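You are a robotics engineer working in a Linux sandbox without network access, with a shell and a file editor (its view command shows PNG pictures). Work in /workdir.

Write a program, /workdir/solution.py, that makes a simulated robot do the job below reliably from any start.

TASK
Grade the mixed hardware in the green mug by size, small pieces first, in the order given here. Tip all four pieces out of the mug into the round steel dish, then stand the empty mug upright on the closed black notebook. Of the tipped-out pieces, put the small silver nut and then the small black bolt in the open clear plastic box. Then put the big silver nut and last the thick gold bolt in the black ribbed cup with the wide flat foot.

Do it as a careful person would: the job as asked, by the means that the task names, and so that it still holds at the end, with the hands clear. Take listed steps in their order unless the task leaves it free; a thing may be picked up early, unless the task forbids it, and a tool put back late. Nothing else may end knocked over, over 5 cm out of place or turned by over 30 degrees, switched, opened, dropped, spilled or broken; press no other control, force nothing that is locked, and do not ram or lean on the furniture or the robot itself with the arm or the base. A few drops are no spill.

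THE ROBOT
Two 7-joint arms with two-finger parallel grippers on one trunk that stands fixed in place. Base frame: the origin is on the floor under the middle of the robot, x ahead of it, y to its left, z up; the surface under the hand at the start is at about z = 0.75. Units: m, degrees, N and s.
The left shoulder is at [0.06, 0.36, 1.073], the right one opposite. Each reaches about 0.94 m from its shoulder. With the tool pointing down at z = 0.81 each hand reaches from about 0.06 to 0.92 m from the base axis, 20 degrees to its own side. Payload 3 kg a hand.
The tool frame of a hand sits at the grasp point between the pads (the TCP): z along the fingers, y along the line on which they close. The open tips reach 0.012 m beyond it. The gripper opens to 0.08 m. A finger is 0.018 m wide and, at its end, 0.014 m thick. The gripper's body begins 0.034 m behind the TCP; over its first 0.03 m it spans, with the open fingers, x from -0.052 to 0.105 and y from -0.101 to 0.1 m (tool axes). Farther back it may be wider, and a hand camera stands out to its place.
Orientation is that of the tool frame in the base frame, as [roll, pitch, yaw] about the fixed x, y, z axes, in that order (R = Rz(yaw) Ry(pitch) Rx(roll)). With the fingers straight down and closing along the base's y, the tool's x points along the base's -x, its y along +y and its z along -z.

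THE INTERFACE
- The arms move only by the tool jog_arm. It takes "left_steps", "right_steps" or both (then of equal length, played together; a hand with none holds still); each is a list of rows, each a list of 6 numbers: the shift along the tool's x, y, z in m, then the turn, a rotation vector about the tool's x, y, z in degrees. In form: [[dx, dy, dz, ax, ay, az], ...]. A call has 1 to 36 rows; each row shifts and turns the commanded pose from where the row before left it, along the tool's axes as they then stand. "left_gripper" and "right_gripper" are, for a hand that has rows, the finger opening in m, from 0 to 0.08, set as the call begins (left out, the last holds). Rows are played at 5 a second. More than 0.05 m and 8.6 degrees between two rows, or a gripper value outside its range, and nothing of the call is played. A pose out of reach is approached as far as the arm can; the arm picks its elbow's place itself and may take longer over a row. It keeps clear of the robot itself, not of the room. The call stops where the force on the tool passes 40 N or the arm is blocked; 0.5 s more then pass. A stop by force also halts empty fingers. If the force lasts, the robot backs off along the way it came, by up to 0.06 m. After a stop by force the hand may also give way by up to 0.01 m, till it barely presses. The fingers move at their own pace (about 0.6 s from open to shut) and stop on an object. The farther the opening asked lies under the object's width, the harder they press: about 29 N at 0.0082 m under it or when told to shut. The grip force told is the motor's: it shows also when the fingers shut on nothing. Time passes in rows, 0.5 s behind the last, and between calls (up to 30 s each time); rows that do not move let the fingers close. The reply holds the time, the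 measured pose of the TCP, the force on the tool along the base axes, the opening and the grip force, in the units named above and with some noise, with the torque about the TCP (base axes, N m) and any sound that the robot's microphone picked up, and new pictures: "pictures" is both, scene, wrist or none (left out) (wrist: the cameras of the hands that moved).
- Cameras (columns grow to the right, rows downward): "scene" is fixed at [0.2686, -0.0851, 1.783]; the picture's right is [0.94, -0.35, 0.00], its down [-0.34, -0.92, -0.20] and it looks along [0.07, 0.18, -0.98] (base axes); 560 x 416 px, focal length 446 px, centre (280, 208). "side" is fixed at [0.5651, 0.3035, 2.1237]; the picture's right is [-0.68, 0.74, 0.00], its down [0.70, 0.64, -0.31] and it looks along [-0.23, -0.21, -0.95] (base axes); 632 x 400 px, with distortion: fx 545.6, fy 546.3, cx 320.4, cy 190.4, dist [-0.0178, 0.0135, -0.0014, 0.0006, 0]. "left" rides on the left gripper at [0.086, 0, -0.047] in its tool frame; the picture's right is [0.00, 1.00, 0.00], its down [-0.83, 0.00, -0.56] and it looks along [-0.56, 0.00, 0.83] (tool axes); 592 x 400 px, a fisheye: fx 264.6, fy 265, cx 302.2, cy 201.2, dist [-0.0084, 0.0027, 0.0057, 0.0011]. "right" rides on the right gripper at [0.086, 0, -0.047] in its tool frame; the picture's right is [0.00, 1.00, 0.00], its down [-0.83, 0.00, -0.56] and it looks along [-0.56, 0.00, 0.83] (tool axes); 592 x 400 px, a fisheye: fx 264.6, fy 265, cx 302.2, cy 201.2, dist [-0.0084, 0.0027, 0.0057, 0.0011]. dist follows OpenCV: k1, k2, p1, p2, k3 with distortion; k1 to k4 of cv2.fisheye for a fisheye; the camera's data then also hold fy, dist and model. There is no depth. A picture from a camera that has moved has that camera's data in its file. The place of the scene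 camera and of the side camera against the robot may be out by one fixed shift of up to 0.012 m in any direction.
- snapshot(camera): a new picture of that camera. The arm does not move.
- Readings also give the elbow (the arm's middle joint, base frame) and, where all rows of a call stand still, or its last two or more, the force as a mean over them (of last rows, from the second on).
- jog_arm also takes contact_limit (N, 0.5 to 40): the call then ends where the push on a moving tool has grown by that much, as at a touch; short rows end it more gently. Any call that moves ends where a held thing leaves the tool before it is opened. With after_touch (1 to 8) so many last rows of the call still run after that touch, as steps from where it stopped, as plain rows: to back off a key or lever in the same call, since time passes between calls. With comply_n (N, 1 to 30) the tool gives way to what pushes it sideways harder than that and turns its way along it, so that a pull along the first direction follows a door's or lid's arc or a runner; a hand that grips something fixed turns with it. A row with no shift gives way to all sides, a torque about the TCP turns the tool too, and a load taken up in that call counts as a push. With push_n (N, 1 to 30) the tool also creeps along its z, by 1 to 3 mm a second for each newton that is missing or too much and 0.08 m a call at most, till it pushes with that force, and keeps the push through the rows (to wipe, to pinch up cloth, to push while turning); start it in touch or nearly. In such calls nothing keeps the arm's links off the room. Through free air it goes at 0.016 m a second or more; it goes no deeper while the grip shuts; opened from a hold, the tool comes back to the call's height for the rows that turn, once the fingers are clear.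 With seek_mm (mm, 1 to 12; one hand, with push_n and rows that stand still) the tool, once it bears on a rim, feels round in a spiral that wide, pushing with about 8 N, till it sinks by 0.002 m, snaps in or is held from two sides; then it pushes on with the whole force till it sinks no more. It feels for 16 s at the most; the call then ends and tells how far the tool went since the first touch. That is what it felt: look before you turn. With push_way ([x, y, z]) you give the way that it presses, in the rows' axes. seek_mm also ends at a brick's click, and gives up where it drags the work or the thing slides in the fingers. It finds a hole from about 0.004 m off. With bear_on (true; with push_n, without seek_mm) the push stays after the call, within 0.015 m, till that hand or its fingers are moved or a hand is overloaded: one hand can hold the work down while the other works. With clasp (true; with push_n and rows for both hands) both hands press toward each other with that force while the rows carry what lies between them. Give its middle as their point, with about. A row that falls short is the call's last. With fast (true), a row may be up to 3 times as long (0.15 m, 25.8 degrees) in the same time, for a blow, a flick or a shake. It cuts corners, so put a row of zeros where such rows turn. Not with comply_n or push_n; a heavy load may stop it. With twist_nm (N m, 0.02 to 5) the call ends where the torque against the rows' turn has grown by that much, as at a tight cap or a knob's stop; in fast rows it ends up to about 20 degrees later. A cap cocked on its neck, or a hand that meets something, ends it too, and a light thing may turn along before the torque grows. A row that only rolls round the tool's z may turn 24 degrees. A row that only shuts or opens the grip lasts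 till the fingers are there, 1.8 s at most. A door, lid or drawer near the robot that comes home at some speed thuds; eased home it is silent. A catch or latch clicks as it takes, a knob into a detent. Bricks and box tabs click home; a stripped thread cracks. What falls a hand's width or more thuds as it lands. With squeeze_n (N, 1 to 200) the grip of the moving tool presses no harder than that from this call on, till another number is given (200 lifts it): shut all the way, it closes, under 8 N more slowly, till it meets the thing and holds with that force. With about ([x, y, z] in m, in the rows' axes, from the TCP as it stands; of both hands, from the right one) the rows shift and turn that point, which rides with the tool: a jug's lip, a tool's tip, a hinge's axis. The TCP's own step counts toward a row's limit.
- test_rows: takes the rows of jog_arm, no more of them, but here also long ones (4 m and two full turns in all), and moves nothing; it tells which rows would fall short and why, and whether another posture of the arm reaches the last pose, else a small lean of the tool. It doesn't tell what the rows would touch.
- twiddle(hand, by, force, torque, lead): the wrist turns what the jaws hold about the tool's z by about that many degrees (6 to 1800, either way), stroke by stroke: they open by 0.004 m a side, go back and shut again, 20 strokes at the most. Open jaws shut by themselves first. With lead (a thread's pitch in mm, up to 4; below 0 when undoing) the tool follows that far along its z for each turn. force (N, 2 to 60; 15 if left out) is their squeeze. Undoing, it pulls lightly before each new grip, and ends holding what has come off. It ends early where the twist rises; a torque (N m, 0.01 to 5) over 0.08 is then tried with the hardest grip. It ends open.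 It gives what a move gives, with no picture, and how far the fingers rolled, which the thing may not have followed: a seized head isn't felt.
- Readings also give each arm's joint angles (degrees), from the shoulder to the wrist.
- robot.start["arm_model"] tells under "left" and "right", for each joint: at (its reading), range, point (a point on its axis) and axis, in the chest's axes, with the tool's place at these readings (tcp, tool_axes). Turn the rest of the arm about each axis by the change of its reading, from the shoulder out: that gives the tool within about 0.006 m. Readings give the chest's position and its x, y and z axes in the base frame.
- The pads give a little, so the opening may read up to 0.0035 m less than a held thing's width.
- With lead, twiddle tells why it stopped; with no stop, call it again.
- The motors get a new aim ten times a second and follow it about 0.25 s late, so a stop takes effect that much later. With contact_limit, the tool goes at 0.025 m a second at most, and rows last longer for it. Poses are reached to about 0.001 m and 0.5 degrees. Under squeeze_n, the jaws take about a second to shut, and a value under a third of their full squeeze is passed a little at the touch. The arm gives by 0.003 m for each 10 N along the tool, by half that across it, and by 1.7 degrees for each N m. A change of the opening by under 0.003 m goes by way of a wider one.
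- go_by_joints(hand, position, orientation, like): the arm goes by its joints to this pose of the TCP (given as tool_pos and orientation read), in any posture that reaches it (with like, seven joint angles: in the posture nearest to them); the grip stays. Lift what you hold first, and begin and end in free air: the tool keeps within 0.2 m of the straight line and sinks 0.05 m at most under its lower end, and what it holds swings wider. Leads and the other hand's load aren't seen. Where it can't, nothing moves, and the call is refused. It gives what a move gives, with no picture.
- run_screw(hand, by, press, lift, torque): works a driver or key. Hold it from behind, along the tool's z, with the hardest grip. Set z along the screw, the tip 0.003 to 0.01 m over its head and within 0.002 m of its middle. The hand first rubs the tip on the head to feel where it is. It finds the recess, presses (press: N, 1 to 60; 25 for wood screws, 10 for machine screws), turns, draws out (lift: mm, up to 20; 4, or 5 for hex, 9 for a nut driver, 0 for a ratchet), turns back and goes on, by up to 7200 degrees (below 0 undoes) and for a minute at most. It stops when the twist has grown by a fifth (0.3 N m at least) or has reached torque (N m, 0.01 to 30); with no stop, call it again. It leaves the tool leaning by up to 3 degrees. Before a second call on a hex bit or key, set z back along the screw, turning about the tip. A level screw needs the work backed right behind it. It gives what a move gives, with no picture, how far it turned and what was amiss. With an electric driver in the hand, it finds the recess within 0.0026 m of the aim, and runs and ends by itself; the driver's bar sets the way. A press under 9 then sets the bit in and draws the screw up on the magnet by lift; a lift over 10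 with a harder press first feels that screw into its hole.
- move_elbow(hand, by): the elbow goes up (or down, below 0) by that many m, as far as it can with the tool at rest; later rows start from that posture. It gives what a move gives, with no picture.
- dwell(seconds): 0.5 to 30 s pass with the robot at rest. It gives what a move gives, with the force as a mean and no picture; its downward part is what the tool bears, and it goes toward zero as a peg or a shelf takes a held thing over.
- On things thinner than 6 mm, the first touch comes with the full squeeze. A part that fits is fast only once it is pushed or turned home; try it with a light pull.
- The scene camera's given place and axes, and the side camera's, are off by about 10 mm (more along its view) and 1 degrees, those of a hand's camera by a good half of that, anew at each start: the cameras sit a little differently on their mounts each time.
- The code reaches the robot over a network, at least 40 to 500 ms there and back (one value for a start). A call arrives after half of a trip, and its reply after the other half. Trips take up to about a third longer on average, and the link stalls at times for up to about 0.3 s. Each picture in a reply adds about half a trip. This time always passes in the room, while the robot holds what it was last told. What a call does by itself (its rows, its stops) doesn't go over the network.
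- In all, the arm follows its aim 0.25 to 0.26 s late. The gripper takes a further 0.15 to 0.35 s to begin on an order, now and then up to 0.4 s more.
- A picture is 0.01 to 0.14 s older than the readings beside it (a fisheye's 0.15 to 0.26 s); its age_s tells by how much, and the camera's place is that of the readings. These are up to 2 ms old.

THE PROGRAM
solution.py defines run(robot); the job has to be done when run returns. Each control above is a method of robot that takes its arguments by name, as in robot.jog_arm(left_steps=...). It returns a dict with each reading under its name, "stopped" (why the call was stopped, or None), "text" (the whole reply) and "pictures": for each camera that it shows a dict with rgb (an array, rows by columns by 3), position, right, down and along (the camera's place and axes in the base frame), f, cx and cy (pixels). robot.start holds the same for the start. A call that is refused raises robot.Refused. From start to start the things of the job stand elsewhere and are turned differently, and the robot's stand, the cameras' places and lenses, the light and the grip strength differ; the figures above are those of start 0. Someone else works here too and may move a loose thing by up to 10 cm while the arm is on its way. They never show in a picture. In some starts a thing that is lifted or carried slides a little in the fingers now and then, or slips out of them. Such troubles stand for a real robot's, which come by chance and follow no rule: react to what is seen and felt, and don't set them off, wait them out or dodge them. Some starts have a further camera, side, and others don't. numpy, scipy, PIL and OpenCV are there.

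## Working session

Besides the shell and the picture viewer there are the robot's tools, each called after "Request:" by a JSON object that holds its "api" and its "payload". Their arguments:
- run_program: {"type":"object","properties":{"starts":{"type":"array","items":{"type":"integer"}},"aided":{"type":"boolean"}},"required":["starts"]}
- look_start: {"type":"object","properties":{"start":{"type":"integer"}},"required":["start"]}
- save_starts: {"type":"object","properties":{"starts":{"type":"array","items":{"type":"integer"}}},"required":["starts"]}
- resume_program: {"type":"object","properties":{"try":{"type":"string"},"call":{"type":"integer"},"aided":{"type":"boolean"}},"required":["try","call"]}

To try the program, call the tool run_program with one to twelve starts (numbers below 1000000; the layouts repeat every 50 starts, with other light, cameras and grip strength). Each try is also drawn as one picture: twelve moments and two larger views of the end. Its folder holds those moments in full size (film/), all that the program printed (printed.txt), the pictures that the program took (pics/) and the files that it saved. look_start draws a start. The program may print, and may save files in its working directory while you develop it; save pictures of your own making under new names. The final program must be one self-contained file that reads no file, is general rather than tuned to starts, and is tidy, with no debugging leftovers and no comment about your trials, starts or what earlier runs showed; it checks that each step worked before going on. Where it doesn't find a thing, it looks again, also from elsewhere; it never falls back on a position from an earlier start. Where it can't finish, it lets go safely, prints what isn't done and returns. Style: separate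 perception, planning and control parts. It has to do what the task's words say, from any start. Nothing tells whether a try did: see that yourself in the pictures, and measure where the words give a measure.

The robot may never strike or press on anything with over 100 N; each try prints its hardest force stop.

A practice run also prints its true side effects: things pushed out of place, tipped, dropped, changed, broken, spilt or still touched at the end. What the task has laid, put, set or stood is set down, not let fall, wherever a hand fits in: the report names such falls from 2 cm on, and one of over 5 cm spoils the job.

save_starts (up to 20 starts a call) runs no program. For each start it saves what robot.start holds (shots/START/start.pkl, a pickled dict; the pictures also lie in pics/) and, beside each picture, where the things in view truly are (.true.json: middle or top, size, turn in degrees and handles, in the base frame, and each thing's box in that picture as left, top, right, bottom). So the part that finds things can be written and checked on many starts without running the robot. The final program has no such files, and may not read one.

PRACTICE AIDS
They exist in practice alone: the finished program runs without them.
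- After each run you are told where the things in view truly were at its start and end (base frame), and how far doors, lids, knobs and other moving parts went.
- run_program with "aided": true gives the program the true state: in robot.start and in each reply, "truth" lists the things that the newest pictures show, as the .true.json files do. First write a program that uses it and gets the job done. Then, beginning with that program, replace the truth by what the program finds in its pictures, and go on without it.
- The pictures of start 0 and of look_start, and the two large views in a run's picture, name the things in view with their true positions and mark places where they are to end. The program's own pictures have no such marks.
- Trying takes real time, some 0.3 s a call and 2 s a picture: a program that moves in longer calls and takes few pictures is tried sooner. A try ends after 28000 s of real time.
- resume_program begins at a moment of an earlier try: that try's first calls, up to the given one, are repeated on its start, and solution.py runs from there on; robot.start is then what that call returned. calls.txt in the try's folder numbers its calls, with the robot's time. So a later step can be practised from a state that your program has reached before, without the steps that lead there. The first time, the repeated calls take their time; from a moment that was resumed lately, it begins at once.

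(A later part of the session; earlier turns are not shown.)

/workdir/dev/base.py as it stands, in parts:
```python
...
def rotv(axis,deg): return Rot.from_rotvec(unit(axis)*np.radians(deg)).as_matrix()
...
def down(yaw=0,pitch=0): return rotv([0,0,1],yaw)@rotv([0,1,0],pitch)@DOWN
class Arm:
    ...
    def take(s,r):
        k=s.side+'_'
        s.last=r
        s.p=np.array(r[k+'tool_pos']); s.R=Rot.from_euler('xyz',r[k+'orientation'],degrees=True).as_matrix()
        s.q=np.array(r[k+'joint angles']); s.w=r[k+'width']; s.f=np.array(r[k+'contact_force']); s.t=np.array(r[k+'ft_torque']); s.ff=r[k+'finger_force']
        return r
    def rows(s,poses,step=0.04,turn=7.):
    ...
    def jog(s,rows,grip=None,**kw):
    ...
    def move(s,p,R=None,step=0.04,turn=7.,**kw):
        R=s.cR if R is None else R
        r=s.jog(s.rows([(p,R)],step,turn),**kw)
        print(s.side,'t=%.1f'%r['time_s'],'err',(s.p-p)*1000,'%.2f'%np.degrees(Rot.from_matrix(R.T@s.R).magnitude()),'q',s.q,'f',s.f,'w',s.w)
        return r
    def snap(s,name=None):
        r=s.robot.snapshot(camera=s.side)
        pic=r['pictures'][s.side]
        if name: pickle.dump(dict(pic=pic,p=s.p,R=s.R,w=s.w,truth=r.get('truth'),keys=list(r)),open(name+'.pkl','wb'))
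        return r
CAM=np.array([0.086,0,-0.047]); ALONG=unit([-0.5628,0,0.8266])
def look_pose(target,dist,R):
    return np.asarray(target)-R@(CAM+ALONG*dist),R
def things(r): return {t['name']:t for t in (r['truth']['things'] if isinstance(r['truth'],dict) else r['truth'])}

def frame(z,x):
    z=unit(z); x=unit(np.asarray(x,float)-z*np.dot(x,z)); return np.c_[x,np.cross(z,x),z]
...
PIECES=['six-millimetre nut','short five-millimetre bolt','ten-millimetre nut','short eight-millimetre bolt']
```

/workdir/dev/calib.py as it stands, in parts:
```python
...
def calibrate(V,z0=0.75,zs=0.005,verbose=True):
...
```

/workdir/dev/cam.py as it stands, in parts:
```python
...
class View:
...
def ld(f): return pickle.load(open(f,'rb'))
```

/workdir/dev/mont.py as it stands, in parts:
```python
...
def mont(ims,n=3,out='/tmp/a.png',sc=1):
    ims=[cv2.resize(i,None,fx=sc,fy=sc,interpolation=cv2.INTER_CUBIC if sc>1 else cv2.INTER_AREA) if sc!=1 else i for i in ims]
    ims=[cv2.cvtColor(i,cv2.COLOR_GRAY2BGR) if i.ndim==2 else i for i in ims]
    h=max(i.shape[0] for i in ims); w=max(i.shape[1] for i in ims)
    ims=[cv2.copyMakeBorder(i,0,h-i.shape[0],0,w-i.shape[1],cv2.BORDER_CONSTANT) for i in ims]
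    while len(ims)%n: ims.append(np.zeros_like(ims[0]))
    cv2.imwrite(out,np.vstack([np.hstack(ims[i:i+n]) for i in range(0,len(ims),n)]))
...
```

View /tmp/a.png

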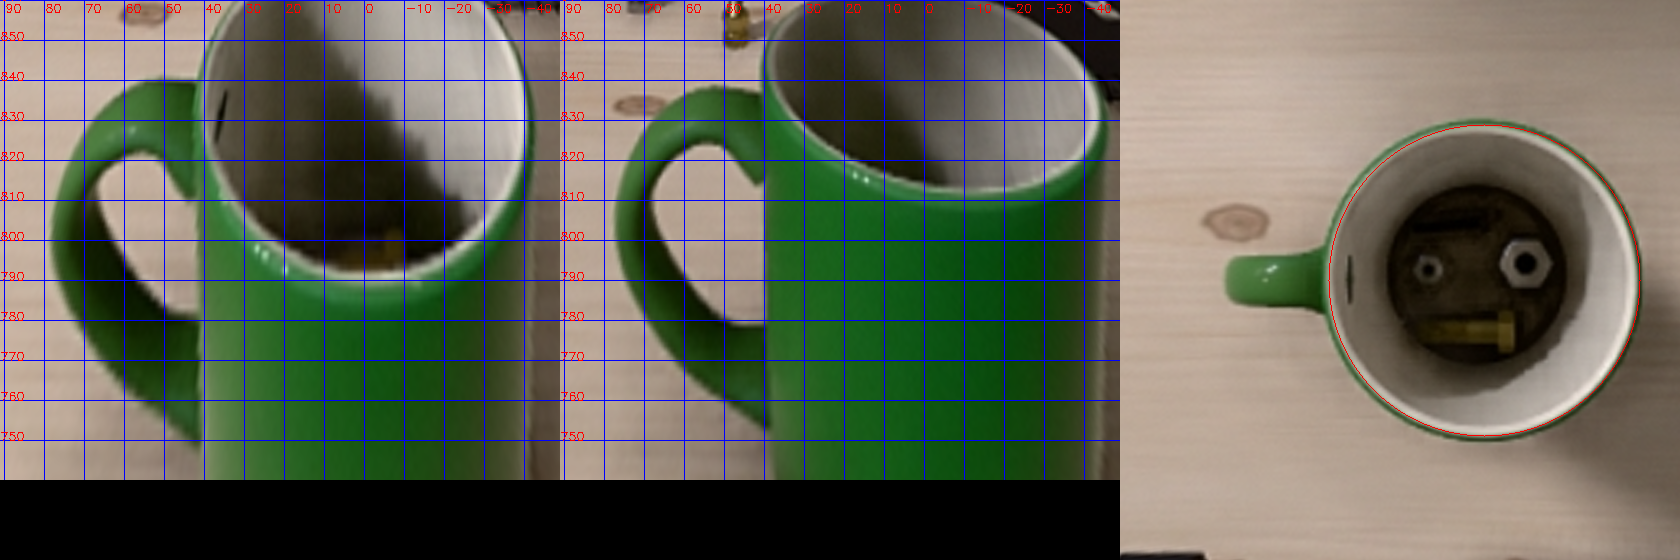

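```bash
cd /workdir; cat >> dev/base.py <<'E'
import time
def both(robot,L,R,pl,pr,settle=3,**kw):
    a=L.rows([pl],0.048,8.4); b=R.rows([pr],0.048,8.4); n=max(len(a),len(b))
    def rs(A,p):
        d=np.linalg.norm(p[0]-A.cp); t=np.degrees(Rot.from_matrix(A.cR.T@p[1]).magnitude())
        return A.rows([p],max(d,1e-6)/(n-0.01),max(t,1e-6)/(n-0.01))+[[0]*6]*settle
    a,b=rs(L,pl),rs(R,pr)
    r=robot.jog_arm(left_steps=a,right_steps=b,**kw)
    for A,p in ((L,pl),(R,pr)):
        A.take(r); A.cp,A.cR=np.array(p[0]),p[1]
        print(A.side,'t=%.1f'%r['time_s'],'err',(A.p-A.cp)*1000,'%.2f'%np.degrees(Rot.from_matrix(A.cR.T@A.R).magnitude()),'q',A.q,r['stopped'])
    return r
def cam_pose(cam,R): return np.asarray(cam)-R@CAM,R
E
cat > dev/e3.py <<'E'
def run(robot):
    t0=time.time()
    L=Arm(robot,'left'); R=Arm(robot,'right')
    out=[robot.start]
    for cam,yaw,pitch in (([0.36,0.22,1.17],0,18),([0.42,0.36,1.02],-55,10),([0.36,0.30,1.00],0,-5),([0.44,0.28,1.00],55,30),([0.45,0.28,1.02],0,45)):
        pl=cam_pose(cam,down(yaw,pitch)); pr=cam_pose(np.array(cam)*[1,-1,1]+[0,-0.05,0],down(-yaw,pitch))
        r=both(robot,L,R,pl,pr,pictures='wrist'); out.append(r)
        print('wall',time.time()-t0)
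    pickle.dump(out,open('survey.pkl','wb'))
E
cat dev/base.py dev/e3.py > solution.py
```

```text
(no output)
```

Request:
{"api": "run_program", "payload": {"starts": [0,1,16,5]}}

```text
start 0: the program ran to its end; ended at 13 s after 5 calls; force stops 0; side effects: none; picture: runs/005_start0/film.png
truly, at the start (base frame, m): mug middle [0.4, -0.198, 0.797], turned -90.0 degrees; steel parts dish middle [0.37, 0.024, 0.771], turned 33.0 degrees; notebook middle [0.592, -0.081, 0.756], turned -1.0 degrees; spares box middle [0.363, 0.316, 0.78], turned 57.0 degrees; short five-millimetre bolt middle [0.381, -0.189, 0.76], turned -85.0 degrees; ten-millimetre nut middle [0.396, -0.162, 0.761], turned -90.0 degrees; ribbed end cap middle [0.54, 0.079, 0.762], turned -100.0 degrees; short eight-millimetre bolt middle [0.421, -0.184, 0.762], turned -90.0 degrees; vented controller lid middle [0.609, 0.328, 0.784], turned -61.0 degrees; yellow bolt middle [0.565, -0.24, 0.768], turned -78.0 degrees; yellow nut middle [0.565, -0.24, 0.764], turned -78.0 degrees; big silver bolt middle [0.6, -0.3, 0.771], turned -78.0 degrees; big silver nut middle [0.6, -0.3, 0.765], turned -78.0 degrees; black controller box middle [0.616, 0.331, 0.766], turned -69.0 degrees
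truly, at the end (base frame, m): mug middle [0.4, -0.198, 0.797], turned -90.0 degrees; steel parts dish middle [0.37, 0.024, 0.771], turned 33.0 degrees; notebook middle [0.592, -0.081, 0.756], turned -1.0 degrees; spares box middle [0.363, 0.316, 0.78], turned 57.0 degrees; short five-millimetre bolt middle [0.381, -0.189, 0.76], turned -85.0 degrees; ten-millimetre nut middle [0.396, -0.162, 0.761], turned -90.0 degrees; ribbed end cap middle [0.54, 0.079, 0.762], turned -100.0 degrees; short eight-millimetre bolt middle [0.421, -0.184, 0.762], turned -90.0 degrees; vented controller lid middle [0.609, 0.328, 0.784], turned -61.0 degrees; big silver bolt middle [0.6, -0.3, 0.771], turned -78.0 degrees; big silver nut middle [0.6, -0.3, 0.765], turned -78.0 degrees; yellow bolt middle [0.565, -0.24, 0.768], turned -78.0 degrees; yellow nut middle [0.565, -0.24, 0.764], turned -78.0 degrees; black controller box middle [0.616, 0.331, 0.766], turned -69.0 degrees; green circuit board middle [0.68, -0.4, 0.76], turned -82.0 degrees; soldering iron middle [0.694, -0.515, 0.793], turned -90.0 degrees
left t=1.8 err [ 0.3329 -2.2     0.2751] 0.14 q [ 13.6 -17.3   4.3 130.7   6.6  83.7  15.7] None
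right t=1.8 err [ 0.4329 -1.2    -0.0249] 0.20 q [  6.3 -19.8   4.9 133.    4.9  84.3   9.4] None
wall 6.113111257553101
left t=4.6 err [ 1.703  -1.9087  0.8197] 0.16 q [ 13.8 -10.1  -2.5 146.8  -9.5  50.8 -37.1] None
right t=4.6 err [-0.897   2.1087  1.2197] 0.21 q [  7.4 -11.7  -2.8 148.6 -10.8  50.1 -43.1] None
wall 11.892115592956543
left t=7.4 err [-0.0691 -0.8     0.6258] 0.25 q [  8.  -18.7   1.1 158.3  -0.4  35.3   9.2] None
right t=7.4 err [ 1.2309  0.6    -0.2742] 0.20 q [  1.5 -19.2   0.1 159.   -0.1  35.    1.7] None
wall 17.964887619018555
left t=10.4 err [-0.4399 -0.9589 -0.1968] 0.17 q [  2.9   2.   -6.  140.4  27.1  60.3  33.5] None
right t=10.4 err [0.7601 0.4589 0.1032] 0.22 q [ -3.8   2.9  -5.8 138.8  23.9  62.4  29.6] None
wall 24.779372692108154
left t=13.1 err [-1.1772 -0.2     0.3452] 0.20 q [  7.4  18.    0.7 117.1   5.6  89.6   6. ] None
right t=13.1 err [ 0.2228 -0.5     0.5452] 0.18 q [  1.8  17.6   1.2 117.7   1.9  89.8   2.2] None
wall 30.348010063171387

start 1: the program ran to its end; ended at 14 s after 5 calls; force stops 0; side effects: none; picture: runs/005_start1/film.png
truly, at the start (base frame, m): mug middle [0.35, -0.248, 0.797], turned -90.0 degrees; steel parts dish middle [0.338, -0.016, 0.771], turned 34.0 degrees; notebook middle [0.622, -0.145, 0.756], turned -13.0 degrees; spares box middle [0.336, 0.389, 0.78], turned -31.0 degrees; ten-millimetre nut middle [0.346, -0.212, 0.761], turned -90.0 degrees; ribbed end cap middle [0.745, 0.218, 0.762], turned 31.0 degrees; big silver bolt middle [0.55, -0.35, 0.771], turned -78.0 degrees; big silver nut middle [0.55, -0.35, 0.765], turned -78.0 degrees; soldering iron middle [0.644, -0.565, 0.793], turned -90.0 degrees; green circuit board middle [0.63, -0.45, 0.76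], turned -82.0 degrees; yellow bolt middle [0.515, -0.29, 0.768], turned -78.0 degrees; yellow nut middle [0.515, -0.29, 0.764], turned -78.0 degrees; soldering iron rest middle [0.65, -0.565, 0.778], turned -90.0 degrees; vented controller lid middle [0.559, 0.278, 0.784], turned -61.0 degrees; solder reel middle [0.765, -0.49, 0.762], turned -80.0 degrees; soldering iron cord middle [0.581, -0.651, 0.757]
truly, at the end (base frame, m): mug middle [0.35, -0.248, 0.797], turned -90.0 degrees; steel parts dish middle [0.338, -0.016, 0.771], turned 34.0 degrees; notebook middle [0.622, -0.145, 0.756], turned -13.0 degrees; spares box middle [0.336, 0.389, 0.78], turned -31.0 degrees; ten-millimetre nut middle [0.346, -0.212, 0.761], turned -90.0 degrees; ribbed end cap middle [0.745, 0.218, 0.762], turned 31.0 degrees; vented controller lid middle [0.559, 0.278, 0.784], turned -61.0 degrees; yellow bolt middle [0.515, -0.29, 0.768], turned -78.0 degrees; yellow nut middle [0.515, -0.29, 0.764], turned -78.0 degrees; big silver bolt middle [0.55, -0.35, 0.771], turned -78.0 degrees; big silver nut middle [0.55, -0.35, 0.765], turned -78.0 degrees; black controller box middle [0.566, 0.281, 0.766], turned -69.0 degrees; green circuit board middle [0.63, -0.45, 0.76], turned -82.0 degrees; long six-millimetre bolt middle [0.646, 0.462, 0.754], turned 110.0 degrees; soldering iron middle [0.644, -0.565, 0.793], turned -90.0 degrees; short six-millimetre bolt middle [0.689, 0.452, 0.754], turned 60.0 degrees
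left t=2.2 err [ 0.0329  0.1    -0.1249] 0.22 q [ 16.3 -17.4   1.6 131.    6.   83.6  16. ] None
right t=2.2 err [1.5329 0.7    0.1751] 0.10 q [  2.  -19.6   8.9 132.5   6.   84.7   8.4] None
wall 6.280300855636597
left t=5.1 err [ 1.703   1.0913 -0.1803] 0.33 q [ 16.3  -9.9  -5.5 146.6  -9.8  51.1 -37.2] None
right t=5.1 err [-2.797   1.0087 -0.4803] 0.18 q [  3.3 -11.7   1.2 149.   -9.8  49.6 -43.6] None
wall 12.365853548049927
left t=8.0 err [ 0.3309 -0.6    -0.3742] 0.18 q [  9.9 -18.4  -1.  158.2  -2.1  35.2  10.7] None
right t=8.0 err [0.0309 0.1    0.2258] 0.25 q [ -2.1 -19.5   4.  159.1   1.7  35.3   0.5] None
wall 18.885369539260864
left t=11.0 err [ 0.0601 -0.6589  0.5032] 0.10 q [  5.3   2.   -8.5 140.4  27.2  60.4  33.3] None
right t=11.0 err [ 0.2601 -1.1411  0.4032] 0.10 q [ -7.8   2.9  -2.  138.8  23.7  62.6  29.5] None
wall 25.59230613708496
left t=13.9 err [ 0.0228 -0.7     0.2452] 0.14 q [  9.6  18.3  -1.6 116.7   6.1  89.9   5.4] None
right t=13.9 err [ 1.5228 -0.2     1.0452] 0.29 q [ -1.6  17.8   4.9 117.3   1.   90.    3.4] None
wall 31.630349159240723

start 16: the program ran to its end; ended at 14 s after 5 calls; force stops 0; side effects: none; picture: runs/005_start16/film.png
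truly, at the start (base frame, m): mug middle [0.55, -0.248, 0.797], turned -90.0 degrees; steel parts dish middle [0.557, 0.048, 0.771], turned 86.0 degrees; notebook middle [0.803, -0.13, 0.756], turned -14.0 degrees; spares box middle [0.552, 0.385, 0.78], turned 25.0 degrees; ten-millimetre nut middle [0.546, -0.212, 0.761], turned -90.0 degrees; ribbed end cap middle [0.695, 0.098, 0.762], turned -15.0 degrees; short eight-millimetre bolt middle [0.571, -0.234, 0.762], turned -90.0 degrees; yellow bolt middle [0.715, -0.29, 0.768], turned -78.0 degrees; yellow nut middle [0.715, -0.29, 0.764], turned -78.0 degrees; big silver bolt middle [0.75, -0.35, 0.771], turned -78.0 degrees; big silver nut middle [0.75, -0.35, 0.765], turned -78.0 degrees
truly, at the end (base frame, m): mug middle [0.55, -0.248, 0.797], turned -90.0 degrees; steel parts dish middle [0.557, 0.048, 0.771], turned 86.0 degrees; notebook middle [0.803, -0.13, 0.756], turned -14.0 degrees; spares box middle [0.552, 0.385, 0.78], turned 25.0 degrees; ten-millimetre nut middle [0.546, -0.212, 0.761], turned -90.0 degrees; ribbed end cap middle [0.695, 0.098, 0.762], turned -15.0 degrees; short eight-millimetre bolt middle [0.571, -0.234, 0.762], turned -90.0 degrees; yellow bolt middle [0.715, -0.29, 0.768], turned -78.0 degrees; yellow nut middle [0.715, -0.29, 0.764], turned -78.0 degrees; vented controller lid middle [0.759, 0.278, 0.784], turned -61.0 degrees; big silver bolt middle [0.75, -0.35, 0.771], turned -78.0 degrees; big silver nut middle [0.75, -0.35, 0.765], turned -78.0 degrees; black controller box middle [0.766, 0.281, 0.766], turned -69.0 degrees; green circuit board middle [0.83, -0.45, 0.76], turned -82.0 degrees; long six-millimetre bolt middle [0.845, 0.463, 0.754], turned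 110.0 degrees
left t=2.2 err [ 0.0329  0.6    -2.4249] 0.14 q [ 17.2 -17.4   0.8 131.3   5.6  83.3  16.3] None
right t=2.2 err [-0.7671 -1.7    -0.8249] 0.36 q [  6.9 -20.    4.4 133.3   4.6  84.3   9.8] None
wall 5.935675144195557
left t=5.1 err [ 0.303  -1.4087  0.6197] 0.26 q [ 17.4 -10.2  -6.2 146.9 -10.1  51.1 -36.9] None
right t=5.1 err [2.403  0.6087 1.2197] 0.30 q [  8.  -11.1  -3.5 147.9 -11.2  50.3 -42.7] None
wall 11.931395053863525
left t=7.9 err [0.3309 0.3    0.1258] 0.10 q [ 10.7 -18.5  -2.  158.1  -2.4  35.6  10.7] None
right t=7.9 err [ 0.4309 -0.5     0.1258] 0.22 q [  2.  -19.4  -0.6 159.   -0.6  35.3   1.7] None
wall 18.256335973739624
left t=10.9 err [-1.6399  1.7411  0.0032] 0.28 q [  5.9   1.8  -9.5 140.7  27.3  60.4  32.9] None
right t=10.9 err [-0.2399  0.8589  0.2032] 0.26 q [ -3.1   2.9  -6.5 138.9  24.1  62.7  29.3] None
wall 24.55781865119934
left t=13.8 err [0.8228 1.4    1.2452] 0.14 q [ 10.2  18.1  -2.5 116.7   6.2  89.8   5.1] None
right t=13.8 err [-0.4772 -0.1    -0.4548] 0.14 q [  2.4  17.5   0.6 118.    2.1  89.5   2.3] None
wall 30.145057678222656

start 5: the program ran to its end; ended at 15 s after 5 calls; force stops 0; side effects: none; picture: runs/005_start5/film.png
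truly, at the start (base frame, m): mug middle [0.35, -0.248, 0.797], turned -90.0 degrees; steel parts dish middle [0.408, 0.041, 0.771], turned 99.0 degrees; notebook middle [0.56, -0.16, 0.756], turned -90.0 degrees; spares box middle [0.297, 0.216, 0.78], turned 180.0 degrees; short five-millimetre bolt middle [0.331, -0.239, 0.76], turned -85.0 degrees; ten-millimetre nut middle [0.346, -0.212, 0.761], turned -90.0 degrees; ribbed end cap middle [0.565, 0.117, 0.762], turned 35.0 degrees; short eight-millimetre bolt middle [0.371, -0.234, 0.762], turned -90.0 degrees; big silver bolt middle [0.55, -0.35, 0.771], turned -78.0 degrees; big silver nut middle [0.55, -0.35, 0.765], turned -78.0 degrees; soldering iron middle [0.644, -0.565, 0.793], turned -90.0 degrees; yellow bolt middle [0.515, -0.29, 0.768], turned -78.0 degrees; yellow nut middle [0.515, -0.29, 0.764], turned -78.0 degrees; green circuit board middle [0.63, -0.45, 0.76], turned -82.0 degrees; soldering iron rest middle [0.65, -0.565, 0.778], turned -90.0 degrees; vented controller lid middle [0.559, 0.278, 0.784], turned -61.0 degrees
truly, at the end (base frame, m): mug middle [0.35, -0.248, 0.797], turned -90.0 degrees; steel parts dish middle [0.408, 0.041, 0.771], turned 99.0 degrees; notebook middle [0.56, -0.16, 0.756], turned -90.0 degrees; spares box middle [0.297, 0.216, 0.78], turned 180.0 degrees; ten-millimetre nut middle [0.346, -0.212, 0.761], turned -90.0 degrees; ribbed end cap middle [0.565, 0.117, 0.762], turned 35.0 degrees; vented controller lid middle [0.559, 0.278, 0.784], turned -61.0 degrees; yellow bolt middle [0.515, -0.29, 0.768], turned -78.0 degrees; yellow nut middle [0.515, -0.29, 0.764], turned -78.0 degrees; big silver bolt middle [0.55, -0.35, 0.771], turned -78.0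 degrees; big silver nut middle [0.55, -0.35, 0.765], turned -78.0 degrees; black controller box middle [0.566, 0.281, 0.766], turned -69.0 degrees; green circuit board middle [0.63, -0.45, 0.76], turned -82.0 degrees; soldering iron middle [0.644, -0.565, 0.793], turned -90.0 degrees; soldering iron rest middle [0.65, -0.565, 0.778], turned -90.0 degrees; black controller box cord middle [0.667, 0.528, 0.764]
left t=2.1 err [-0.2671  0.     -1.2249] 0.19 q [ 23.4 -17.5  -4.8 131.1   4.4  83.4  17.6] None
right t=2.1 err [-0.7671  0.1    -1.0249] 0.19 q [ -1.8 -20.3  12.4 133.1   7.   84.6   7.3] None
wall 6.146289587020874
left t=5.3 err [-1.097  -0.9087 -0.3803] 0.10 q [ 23.2 -10.6 -12.1 147.2 -11.6  51.1 -35.6] None
right t=5.3 err [-0.997   0.6087  0.2197] 0.24 q [ -0.3 -11.6   4.8 148.7  -8.8  49.7 -44.4] None
wall 12.704136610031128
left t=8.4 err [0.1309 0.1    0.2258] 0.00 q [ 15.6 -18.7  -7.3 158.2  -5.3  35.5  12.8] None
right t=8.4 err [-0.1691  0.      0.4258] 0.10 q [ -4.9 -19.6   7.  159.1   3.9  35.4  -1.4] None
wall 18.979677438735962
left t=11.8 err [0.4601 0.2411 0.1032] 0.22 q [ 11.7   2.  -14.9 140.4  27.3  60.3  33.4] None
right t=11.8 err [0.2601 0.7589 0.0032] 0.22 q [-11.1   2.8   1.5 139.1  23.7  62.2  29.9] None
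wall 25.49458074569702
left t=14.9 err [0.0228 0.     0.0452] 0.15 q [ 18.3  18.6 -10.7 116.6   8.1  90.1   3.2] None
right t=14.9 err [0.0228 0.4    0.1452] 0.10 q [ -4.6  17.7   8.1 117.8   0.4  89.6   4. ] None
wall 31.416361808776855
```

```bash
cd /workdir; ls runs
```

```text
003_start0
004_start0
005_start0
005_start1
005_start16
005_start5
```

```bash
cd /workdir/dev; cat > t2.py <<'E'
from calib import *; from mont import mont; from tr import *
for s in (0,1,16,5):
    D=ld(f'../runs/005_start{s}/survey.pkl')
    for side in ('left','right'):
        V=[View(r['pictures'][side]) for r in D]
        print(s,side)
        calibrate(V)
        for drop in (2,4):
            x=calibrate([v for i,v in enumerate(V) if i!=drop],verbose=False); print('    drop',drop,x[:3]*1e3,np.degrees(x[3:6]),x[6])
mont([r['pictures'][side]['rgb'][:,:,::-1] for side in ('left','right') for r in D],3)
E
python3 t2.py | awk 'NR%6!=2 && NR%6!=3'
```

```text
0 left
1720 inl 1523 med 0.11 [-5.4887  3.4946 -9.3476] [ 0.1578 -0.1997 -0.5263] 0.7511176704598159 sd [0.1002 0.0937 0.059  0.0151 0.0187 0.0236 0.0886] 2.3s
    drop 2 [-5.8242  3.4442 -9.4178] [ 0.162  -0.1269 -0.5042] 0.7510021622265324
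    drop 4 [-5.5058  3.2997 -9.2788] [ 0.0756 -0.1622 -0.6363] 0.751360525112543
0 right
2224 inl 1738 med 0.18 [-4.4497 -4.8735  5.3519] [-0.6407  0.0619  0.3923] 0.7497087263110106 sd [0.0689 0.0538 0.0354 0.009  0.0141 0.0166 0.0492] 2.4s
    drop 2 [-3.7933 -4.2599  5.4007] [-0.6352 -0.0165  0.3536] 0.7496345892522928
    drop 4 [-4.0046 -5.0434  5.2583] [-0.6432 -0.0023  0.3852] 0.7496678060527734
1 left
1789 inl 1649 med 0.12 [-2.6305  2.322  -6.3749] [ 0.1134  0.3676 -0.1325] 0.7499635609269482 sd [0.075  0.0754 0.041  0.0122 0.0138 0.0201 0.0513] 2.4s
    drop 2 [-2.9363  2.2882 -6.3812] [ 0.0667  0.404  -0.2084] 0.7499349860447563
    drop 4 [-2.6821  2.2689 -6.4484] [ 0.0939  0.39   -0.1511] 0.7499361524693101
1 right
2023 inl 1881 med 0.14 [-6.8811  1.2092  2.039 ] [-0.2157 -0.0297 -0.2784] 0.7497791346257013 sd [0.0481 0.04   0.0327 0.0053 0.0095 0.0082 0.0385] 2.1s
    drop 2 [-7.0024  1.3023  2.0343] [-0.1961 -0.0188 -0.2897] 0.7498367589278849
    drop 4 [-6.7973  1.1521  2.0071] [-0.2105 -0.0218 -0.283 ] 0.7497611147240559
16 left
1049 inl 948 med 0.13 [ -0.811    0.1815 -10.699 ] [-0.3115  1.0671 -0.0145] 0.750492539683921 sd [0.1367 0.153  0.07   0.0211 0.0256 0.0416 0.1453] 1.7s
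    drop 2 [ -0.939   -0.0152 -10.7656] [-0.3427  1.0797 -0.0016] 0.750324164458404
    drop 4 [ -0.5647   0.5974 -10.4785] [-0.3767  1.1021 -0.1515] 0.7512044183332148
16 right
1163 inl 986 med 0.18 [-2.0342 -5.5409  2.9696] [-0.2452  0.8454 -0.1657] 0.7498380311121637 sd [0.1214 0.1427 0.0792 0.0164 0.0258 0.0358 0.1193] 1.9s
    drop 2 [-1.4925 -5.5566  2.8926] [-0.3409  0.8201 -0.084 ] 0.7495529042667853
    drop 4 [-2.4882 -5.7381  2.7693] [-0.307   0.8904 -0.0813] 0.749613121475418
5 left
1294 inl 1191 med 0.09 [-2.6227 -1.7151 -0.1447] [ 0.1238  0.3847 -0.7414] 0.751430011898107 sd [0.1271 0.1197 0.1339 0.0235 0.0245 0.0248 0.1756] 2.3s
    drop 2 [-2.711  -1.8726 -0.202 ] [ 0.105   0.4049 -0.7638] 0.7513109878004234
    drop 4 [-2.6608 -1.8554  0.087 ] [ 0.0453  0.4206 -0.7616] 0.75177108981603
5 right
2083 inl 1723 med 0.16 [-1.8022  1.9491 -5.0899] [-0.2803 -0.8671 -0.9227] 0.7497465590857072 sd [0.0676 0.0383 0.0489 0.0051 0.013  0.0099 0.0544] 2.5s
    drop 2 [-1.4352  2.3715 -4.9504] [-0.2976 -0.8779 -0.9363] 0.7497823046374965
    drop 4 [-1.6989  1.7231 -5.1394] [-0.2785 -0.8579 -0.9315] 0.7498240219607578
```

View /tmp/a.png

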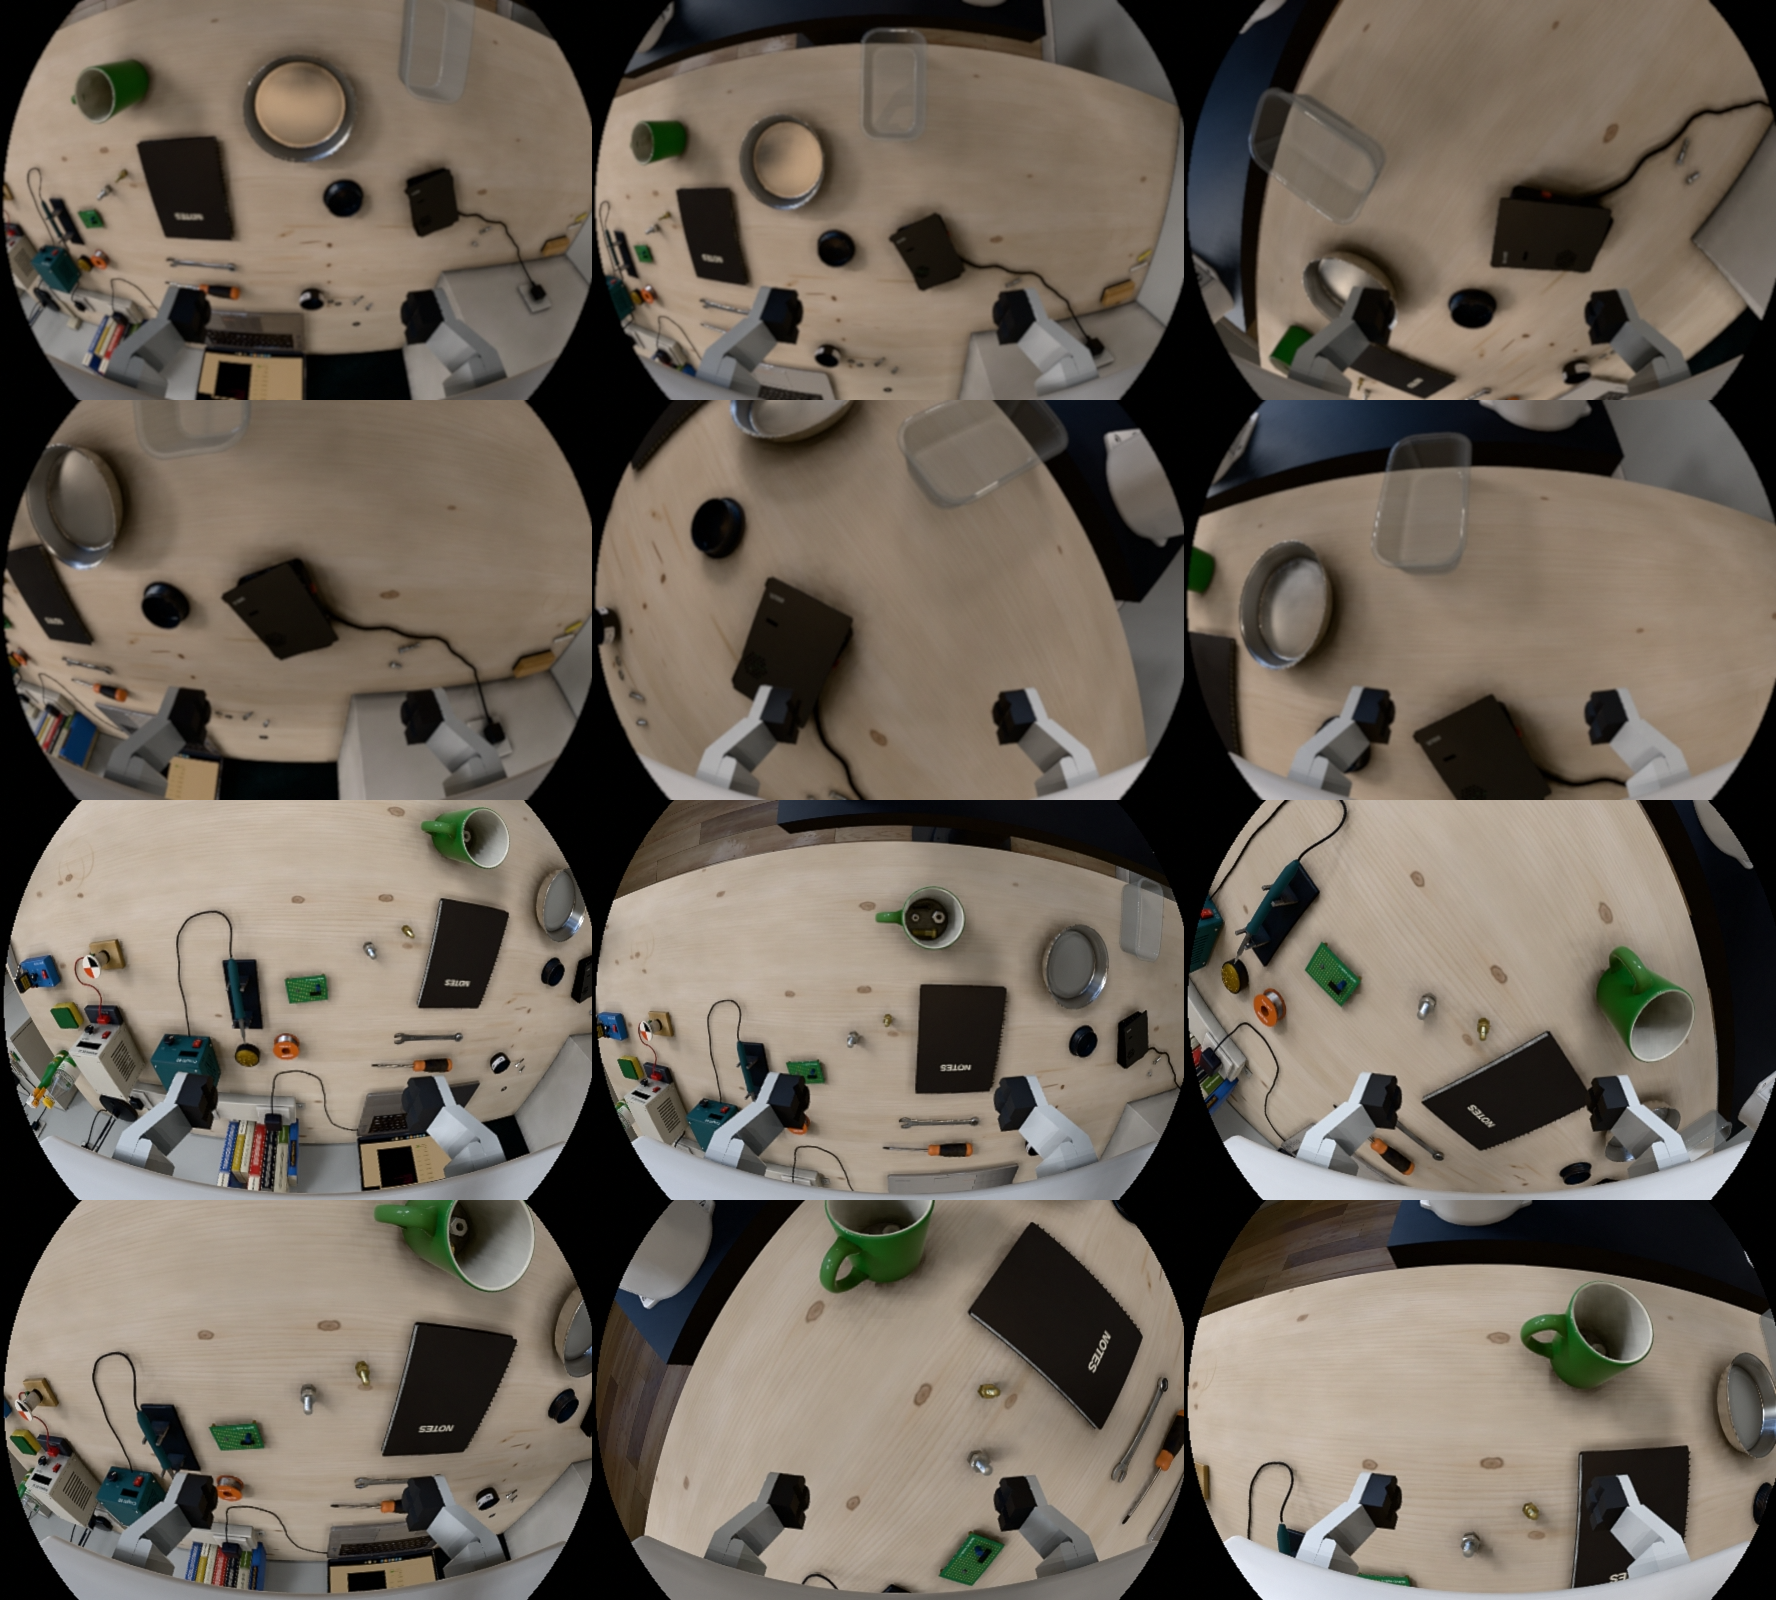

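```bash
cd /workdir
cat >> dev/base.py <<'E'
import builtins
_log=open('log.txt','w')
def print(*a,**k): builtins.print(*a,file=_log,flush=True)
E
cat > dev/e4.py <<'E'
def run(robot):
    t0=time.time()
    T=things(robot.start)
    L=Arm(robot,'left'); R=Arm(robot,'right')
    c=lambda n: np.array(T[n]['centre'])
    mug=c('mug')+[0,0.019,0]; dish=c('steel parts dish')
    key=round(float(dish[0]),3)
    # alpha, r of TCP, z of TCP, opening, camera side
    al,rr,zz,op,side={0.37:(0,0.0505,0.828,0.03,1),0.338:(15,0.053,0.831,0.03,1),0.294:(50,0.003,0.829,0.08,-1),0.4:(20,0.062,0.790,0.03,1)}[key]
    print('variant',al,rr,zz)
    a=np.radians(al); G=frame([0,np.cos(a),-np.sin(a)],[0,0,side])
    g=np.array([mug[0],mug[1]-rr,zz])
    R.move([0.42,-0.4,1.0],down(-45*side))
    R.move(g-G[:,2]*0.06+[0,0,0.08],G,grip=op)
    R.move(g-G[:,2]*0.05,G)
    if key==0.37:
        L.move(*look_pose(g+[0,-0.12,0],0.3,down(0,70))); L.jog([[0]*6]*3); L.snap('hand'); 
        L.move([0.45,0.3,1.1],down())
    R.move(g-G[:,2]*0.008,G,step=0.015); R.jog([[0]*6]*2)
    off=R.cp-R.p
    R.move(g+off,G,step=0.004)
    print('at',(R.p-g)*1000)
    R.jog([[0]*6]*5,grip=0.0); print(R.w,R.ff,R.f,R.t); R.snap('grasp')
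    def rel(tag):
        R.take(robot.dwell(seconds=0.5))
        T=things(R.snap(tag)); m=T.get('mug')
        print(tag,'w',R.w,'f',R.f,'t',R.t,'q',R.q)
        if m: print('   tilt',m['tilt'],'centre in tool',R.R.T@(m['centre']-R.p)*1000)
        for n in PIECES:
            if n in T: print('      ',n,T[n]['centre'],T[n]['tilt'])
    rel('a')
    R.move(g+[0,0,0.05],G,step=0.01); rel('lift')
    lip0=np.array([mug[0],mug[1]+0.039,0.845])
    phi=np.degrees(np.arctan2(dish[1]+0.36,dish[0]-0.06)); psi=phi+110
    def pose(th):
        s=min(1,th/80); H=rotv([0,0,1],(psi-90)*s)
        Q=H@rotv([-1,0,0],th); t=np.radians(th)
        z=0.82+0.095*np.cos(t) if th<=90 else max(0.81+0.01*max(0,(110-th)/20)+0.05*np.cos(t)/np.sin(t),0.785)
        end=dish[:2]-0.015*H[:2,1]
        lip=np.r_[lip0[:2]+(end-lip0[:2])*s,z]
        return lip+Q@(g-lip0),Q@G
    R.move(*pose(0),step=0.02)
    prev=0
    for th in (45,90,110,120,130,140):
        r=R.jog(R.rows([pose(t) for t in np.arange(prev+2.5,th+0.1,2.5)])); prev=th
        print(th,'err',(R.p-R.cp)*1000,[l for l in r['text'].split('\n') if 'sound' in l or 'hear' in l])
        rel('t%d'%th)
        if r['stopped']: return
    R.jog(R.rows([pose(t) for t in np.arange(135,19,-5)])); rel('back')
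    print('wall',time.time()-t0)
E
cat dev/base.py dev/e4.py > solution.py
```

```text
(no output)
```

Request:
{"api": "run_program", "payload": {"starts": [0,1,2,3], "aided": true}}

```text
start 0: the program ran to its end; ended at 57 s after 39 calls; force stops 0; side effects: mug is still touched; picture: runs/006_start0/film.png
truly, at the start (base frame, m): mug middle [0.4, -0.198, 0.797], turned -90.0 degrees; steel parts dish middle [0.37, 0.024, 0.771], turned 33.0 degrees; notebook middle [0.592, -0.081, 0.756], turned -1.0 degrees; spares box middle [0.363, 0.316, 0.78], turned 57.0 degrees; short five-millimetre bolt middle [0.381, -0.189, 0.76], turned -85.0 degrees; ten-millimetre nut middle [0.396, -0.162, 0.761], turned -90.0 degrees; ribbed end cap middle [0.54, 0.079, 0.762], turned -100.0 degrees; short eight-millimetre bolt middle [0.421, -0.184, 0.762], turned -90.0 degrees; vented controller lid middle [0.609, 0.328, 0.784], turned -61.0 degrees; yellow bolt middle [0.565, -0.24, 0.768], turned -78.0 degrees; yellow nut middle [0.565, -0.24, 0.764], turned -78.0 degrees; big silver bolt middle [0.6, -0.3, 0.771], turned -78.0 degrees; big silver nut middle [0.6, -0.3, 0.765], turned -78.0 degrees; black controller box middle [0.616, 0.331, 0.766], turned -69.0 degrees
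truly, at the end (base frame, m): mug middle [0.41, -0.162, 0.873], turned -73.0 degrees; steel parts dish middle [0.37, 0.024, 0.771], turned 33.0 degrees; notebook middle [0.592, -0.081, 0.756], turned -1.0 degrees; spares box middle [0.363, 0.316, 0.78], turned 57.0 degrees; short five-millimetre bolt middle [0.363, 0.055, 0.767], turned -42.0 degrees; ten-millimetre nut middle [0.354, 0.025, 0.768], turned 144.0 degrees; ribbed end cap middle [0.54, 0.079, 0.762], turned -100.0 degrees; short eight-millimetre bolt middle [0.328, 0.03, 0.769], turned -6.0 degrees; yellow bolt middle [0.565, -0.24, 0.768], turned -78.0 degrees; yellow nut middle [0.565, -0.24, 0.764], turned -78.0 degrees; big silver bolt middle [0.6, -0.3, 0.771], turned -78.0 degrees; big silver nut middle [0.6, -0.3, 0.765], turned -78.0 degrees; green circuit board middle [0.68, -0.4, 0.76], turned -82.0 degrees; medium spanner middle [0.8, -0.13, 0.754], turned -90.0 degrees; soldering iron middle [0.694, -0.515, 0.793], turned -90.0 degrees; vented controller lid middle [0.609, 0.328, 0.784], turned -61.0 degrees

start 1: the program ran to its end; ended at 50 s after 35 calls; force stops 0; side effects: mug is still touched; picture: runs/006_start1/film.png
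truly, at the start (base frame, m): mug middle [0.35, -0.248, 0.797], turned -90.0 degrees; steel parts dish middle [0.338, -0.016, 0.771], turned 34.0 degrees; notebook middle [0.622, -0.145, 0.756], turned -13.0 degrees; spares box middle [0.336, 0.389, 0.78], turned -31.0 degrees; ten-millimetre nut middle [0.346, -0.212, 0.761], turned -90.0 degrees; ribbed end cap middle [0.745, 0.218, 0.762], turned 31.0 degrees; big silver bolt middle [0.55, -0.35, 0.771], turned -78.0 degrees; big silver nut middle [0.55, -0.35, 0.765], turned -78.0 degrees; soldering iron middle [0.644, -0.565, 0.793], turned -90.0 degrees; green circuit board middle [0.63, -0.45, 0.76], turned -82.0 degrees; yellow bolt middle [0.515, -0.29, 0.768], turned -78.0 degrees; yellow nut middle [0.515, -0.29, 0.764], turned -78.0 degrees; soldering iron rest middle [0.65, -0.565, 0.778], turned -90.0 degrees; vented controller lid middle [0.559, 0.278, 0.784], turned -61.0 degrees; solder reel middle [0.765, -0.49, 0.762], turned -80.0 degrees; soldering iron cord middle [0.581, -0.651, 0.757]
truly, at the end (base frame, m): mug middle [0.361, -0.188, 0.894], turned -72.0 degrees; steel parts dish middle [0.338, -0.016, 0.771], turned 34.0 degrees; notebook middle [0.622, -0.145, 0.756], turned -13.0 degrees; six-millimetre nut middle [0.348, -0.143, 0.909], turned -155.0 degrees; spares box middle [0.336, 0.389, 0.78], turned -31.0 degrees; short five-millimetre bolt middle [0.34, -0.154, 0.862], turned -29.0 degrees; ten-millimetre nut middle [0.343, -0.144, 0.864], turned -90.0 degrees; ribbed end cap middle [0.745, 0.218, 0.762], turned 31.0 degrees; short eight-millimetre bolt middle [0.347, -0.144, 0.886], turned -73.0 degrees; yellow bolt middle [0.515, -0.29, 0.768], turned -78.0 degrees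; yellow nut middle [0.515, -0.29, 0.764], turned -78.0 degrees; big silver bolt middle [0.55, -0.35, 0.771], turned -78.0 degrees; big silver nut middle [0.55, -0.35, 0.765], turned -78.0 degrees; green circuit board middle [0.63, -0.45, 0.76], turned -82.0 degrees; vented controller lid middle [0.559, 0.278, 0.784], turned -61.0 degrees; medium spanner middle [0.75, -0.18, 0.754], turned -90.0 degrees

start 2: the program ran to its end; ended at 53 s after 35 calls; force stops 0; side effects: none; picture: runs/006_start2/film.png
truly, at the start (base frame, m): mug middle [0.35, -0.198, 0.797], turned -90.0 degrees; steel parts dish middle [0.294, 0.067, 0.771], turned -150.0 degrees; notebook middle [0.589, -0.098, 0.756], turned 96.0 degrees; six-millimetre nut middle [0.348, -0.198, 0.759], turned -90.0 degrees; spares box middle [0.305, 0.292, 0.78], turned 23.0 degrees; short five-millimetre bolt middle [0.331, -0.189, 0.76], turned -85.0 degrees; ten-millimetre nut middle [0.346, -0.162, 0.761], turned -90.0 degrees; ribbed end cap middle [0.551, 0.195, 0.762], turned 150.0 degrees; short eight-millimetre bolt middle [0.371, -0.184, 0.762], turned -90.0 degrees; vented controller lid middle [0.559, 0.328, 0.784], turned -61.0 degrees; yellow bolt middle [0.515, -0.24, 0.768], turned -78.0 degrees; yellow nut middle [0.515, -0.24, 0.764], turned -78.0 degrees; big silver bolt middle [0.55, -0.3, 0.771], turned -78.0 degrees; big silver nut middle [0.55, -0.3, 0.765], turned -78.0 degrees; black controller box middle [0.566, 0.331, 0.766], turned -69.0 degrees
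truly, at the end (base frame, m): mug middle [0.347, -0.193, 0.797], turned -90.0 degrees; steel parts dish middle [0.28, 0.07, 0.771], turned -149.0 degrees; notebook middle [0.589, -0.098, 0.756], turned 96.0 degrees; six-millimetre nut middle [0.329, -0.175, 0.762], turned 96.0 degrees; spares box middle [0.305, 0.292, 0.78], turned 23.0 degrees; short five-millimetre bolt middle [0.322, -0.181, 0.76], turned -82.0 degrees; ten-millimetre nut middle [0.331, -0.158, 0.761], turned -131.0 degrees; ribbed end cap middle [0.551, 0.195, 0.762], turned 150.0 degrees; short eight-millimetre bolt middle [0.348, -0.162, 0.762], turned -86.0 degrees; yellow bolt middle [0.515, -0.24, 0.768], turned -78.0 degrees; yellow nut middle [0.515, -0.24, 0.764], turned -78.0 degrees; big silver bolt middle [0.55, -0.3, 0.771], turned -78.0 degrees; big silver nut middle [0.55, -0.3, 0.765], turned -78.0 degrees; vented controller lid middle [0.559, 0.328, 0.784], turned -61.0 degrees; green circuit board middle [0.63, -0.4, 0.76], turned -82.0 degrees; medium spanner middle [0.75, -0.13, 0.754], turned -90.0 degrees

start 3: the program ran to its end; ended at 46 s after 35 calls; force stops 1, the hardest at 40 N; side effects: mug tipped; brass bolt was pushed out of place; mug is still touched; picture: runs/006_start3/film.png
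truly, at the start (base frame, m): mug middle [0.35, -0.298, 0.797], turned -90.0 degrees; steel parts dish middle [0.4, 0.067, 0.771], turned -92.0 degrees; notebook middle [0.636, -0.178, 0.756], turned 1.0 degrees; spares box middle [0.378, 0.37, 0.78], turned -122.0 degrees; ten-millimetre nut middle [0.346, -0.262, 0.761], turned -90.0 degrees; ribbed end cap middle [0.59, 0.078, 0.762], turned -143.0 degrees; short eight-millimetre bolt middle [0.371, -0.284, 0.762], turned -90.0 degrees; big silver bolt middle [0.55, -0.4, 0.771], turned -78.0 degrees; big silver nut middle [0.55, -0.4, 0.765], turned -78.0 degrees; yellow bolt middle [0.515, -0.34, 0.768], turned -78.0 degrees; soldering iron middle [0.644, -0.615, 0.793], turned -90.0 degrees; green circuit board middle [0.63, -0.5, 0.76], turned -82.0 degrees
truly, at the end (base frame, m): mug middle [0.396, -0.264, 0.804], turned -103.0 degrees; steel parts dish middle [0.4, 0.067, 0.771], turned -92.0 degrees; notebook middle [0.636, -0.178, 0.756], turned 1.0 degrees; six-millimetre nut middle [0.416, 0.013, 0.752], turned -79.0 degrees; spares box middle [0.378, 0.37, 0.78], turned -122.0 degrees; short five-millimetre bolt middle [0.429, -0.001, 0.753], turned -175.0 degrees; ten-millimetre nut middle [0.417, -0.015, 0.754], turned 28.0 degrees; ribbed end cap middle [0.59, 0.078, 0.762], turned -143.0 degrees; short eight-millimetre bolt middle [0.452, -0.008, 0.755], turned 46.0 degrees; yellow bolt middle [0.506, -0.379, 0.756], turned -6.0 degrees; big silver bolt middle [0.55, -0.4, 0.771], turned -78.0 degrees; big silver nut middle [0.55, -0.4, 0.765], turned -78.0 degrees; green circuit board middle [0.63, -0.5, 0.76], turned -82.0 degrees; medium spanner middle [0.75, -0.23, 0.754], turned -90.0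 degrees; soldering iron middle [0.644, -0.615, 0.793], turned -90.0 degrees; soldering iron rest middle [0.65, -0.615, 0.778], turned -90.0 degrees
```

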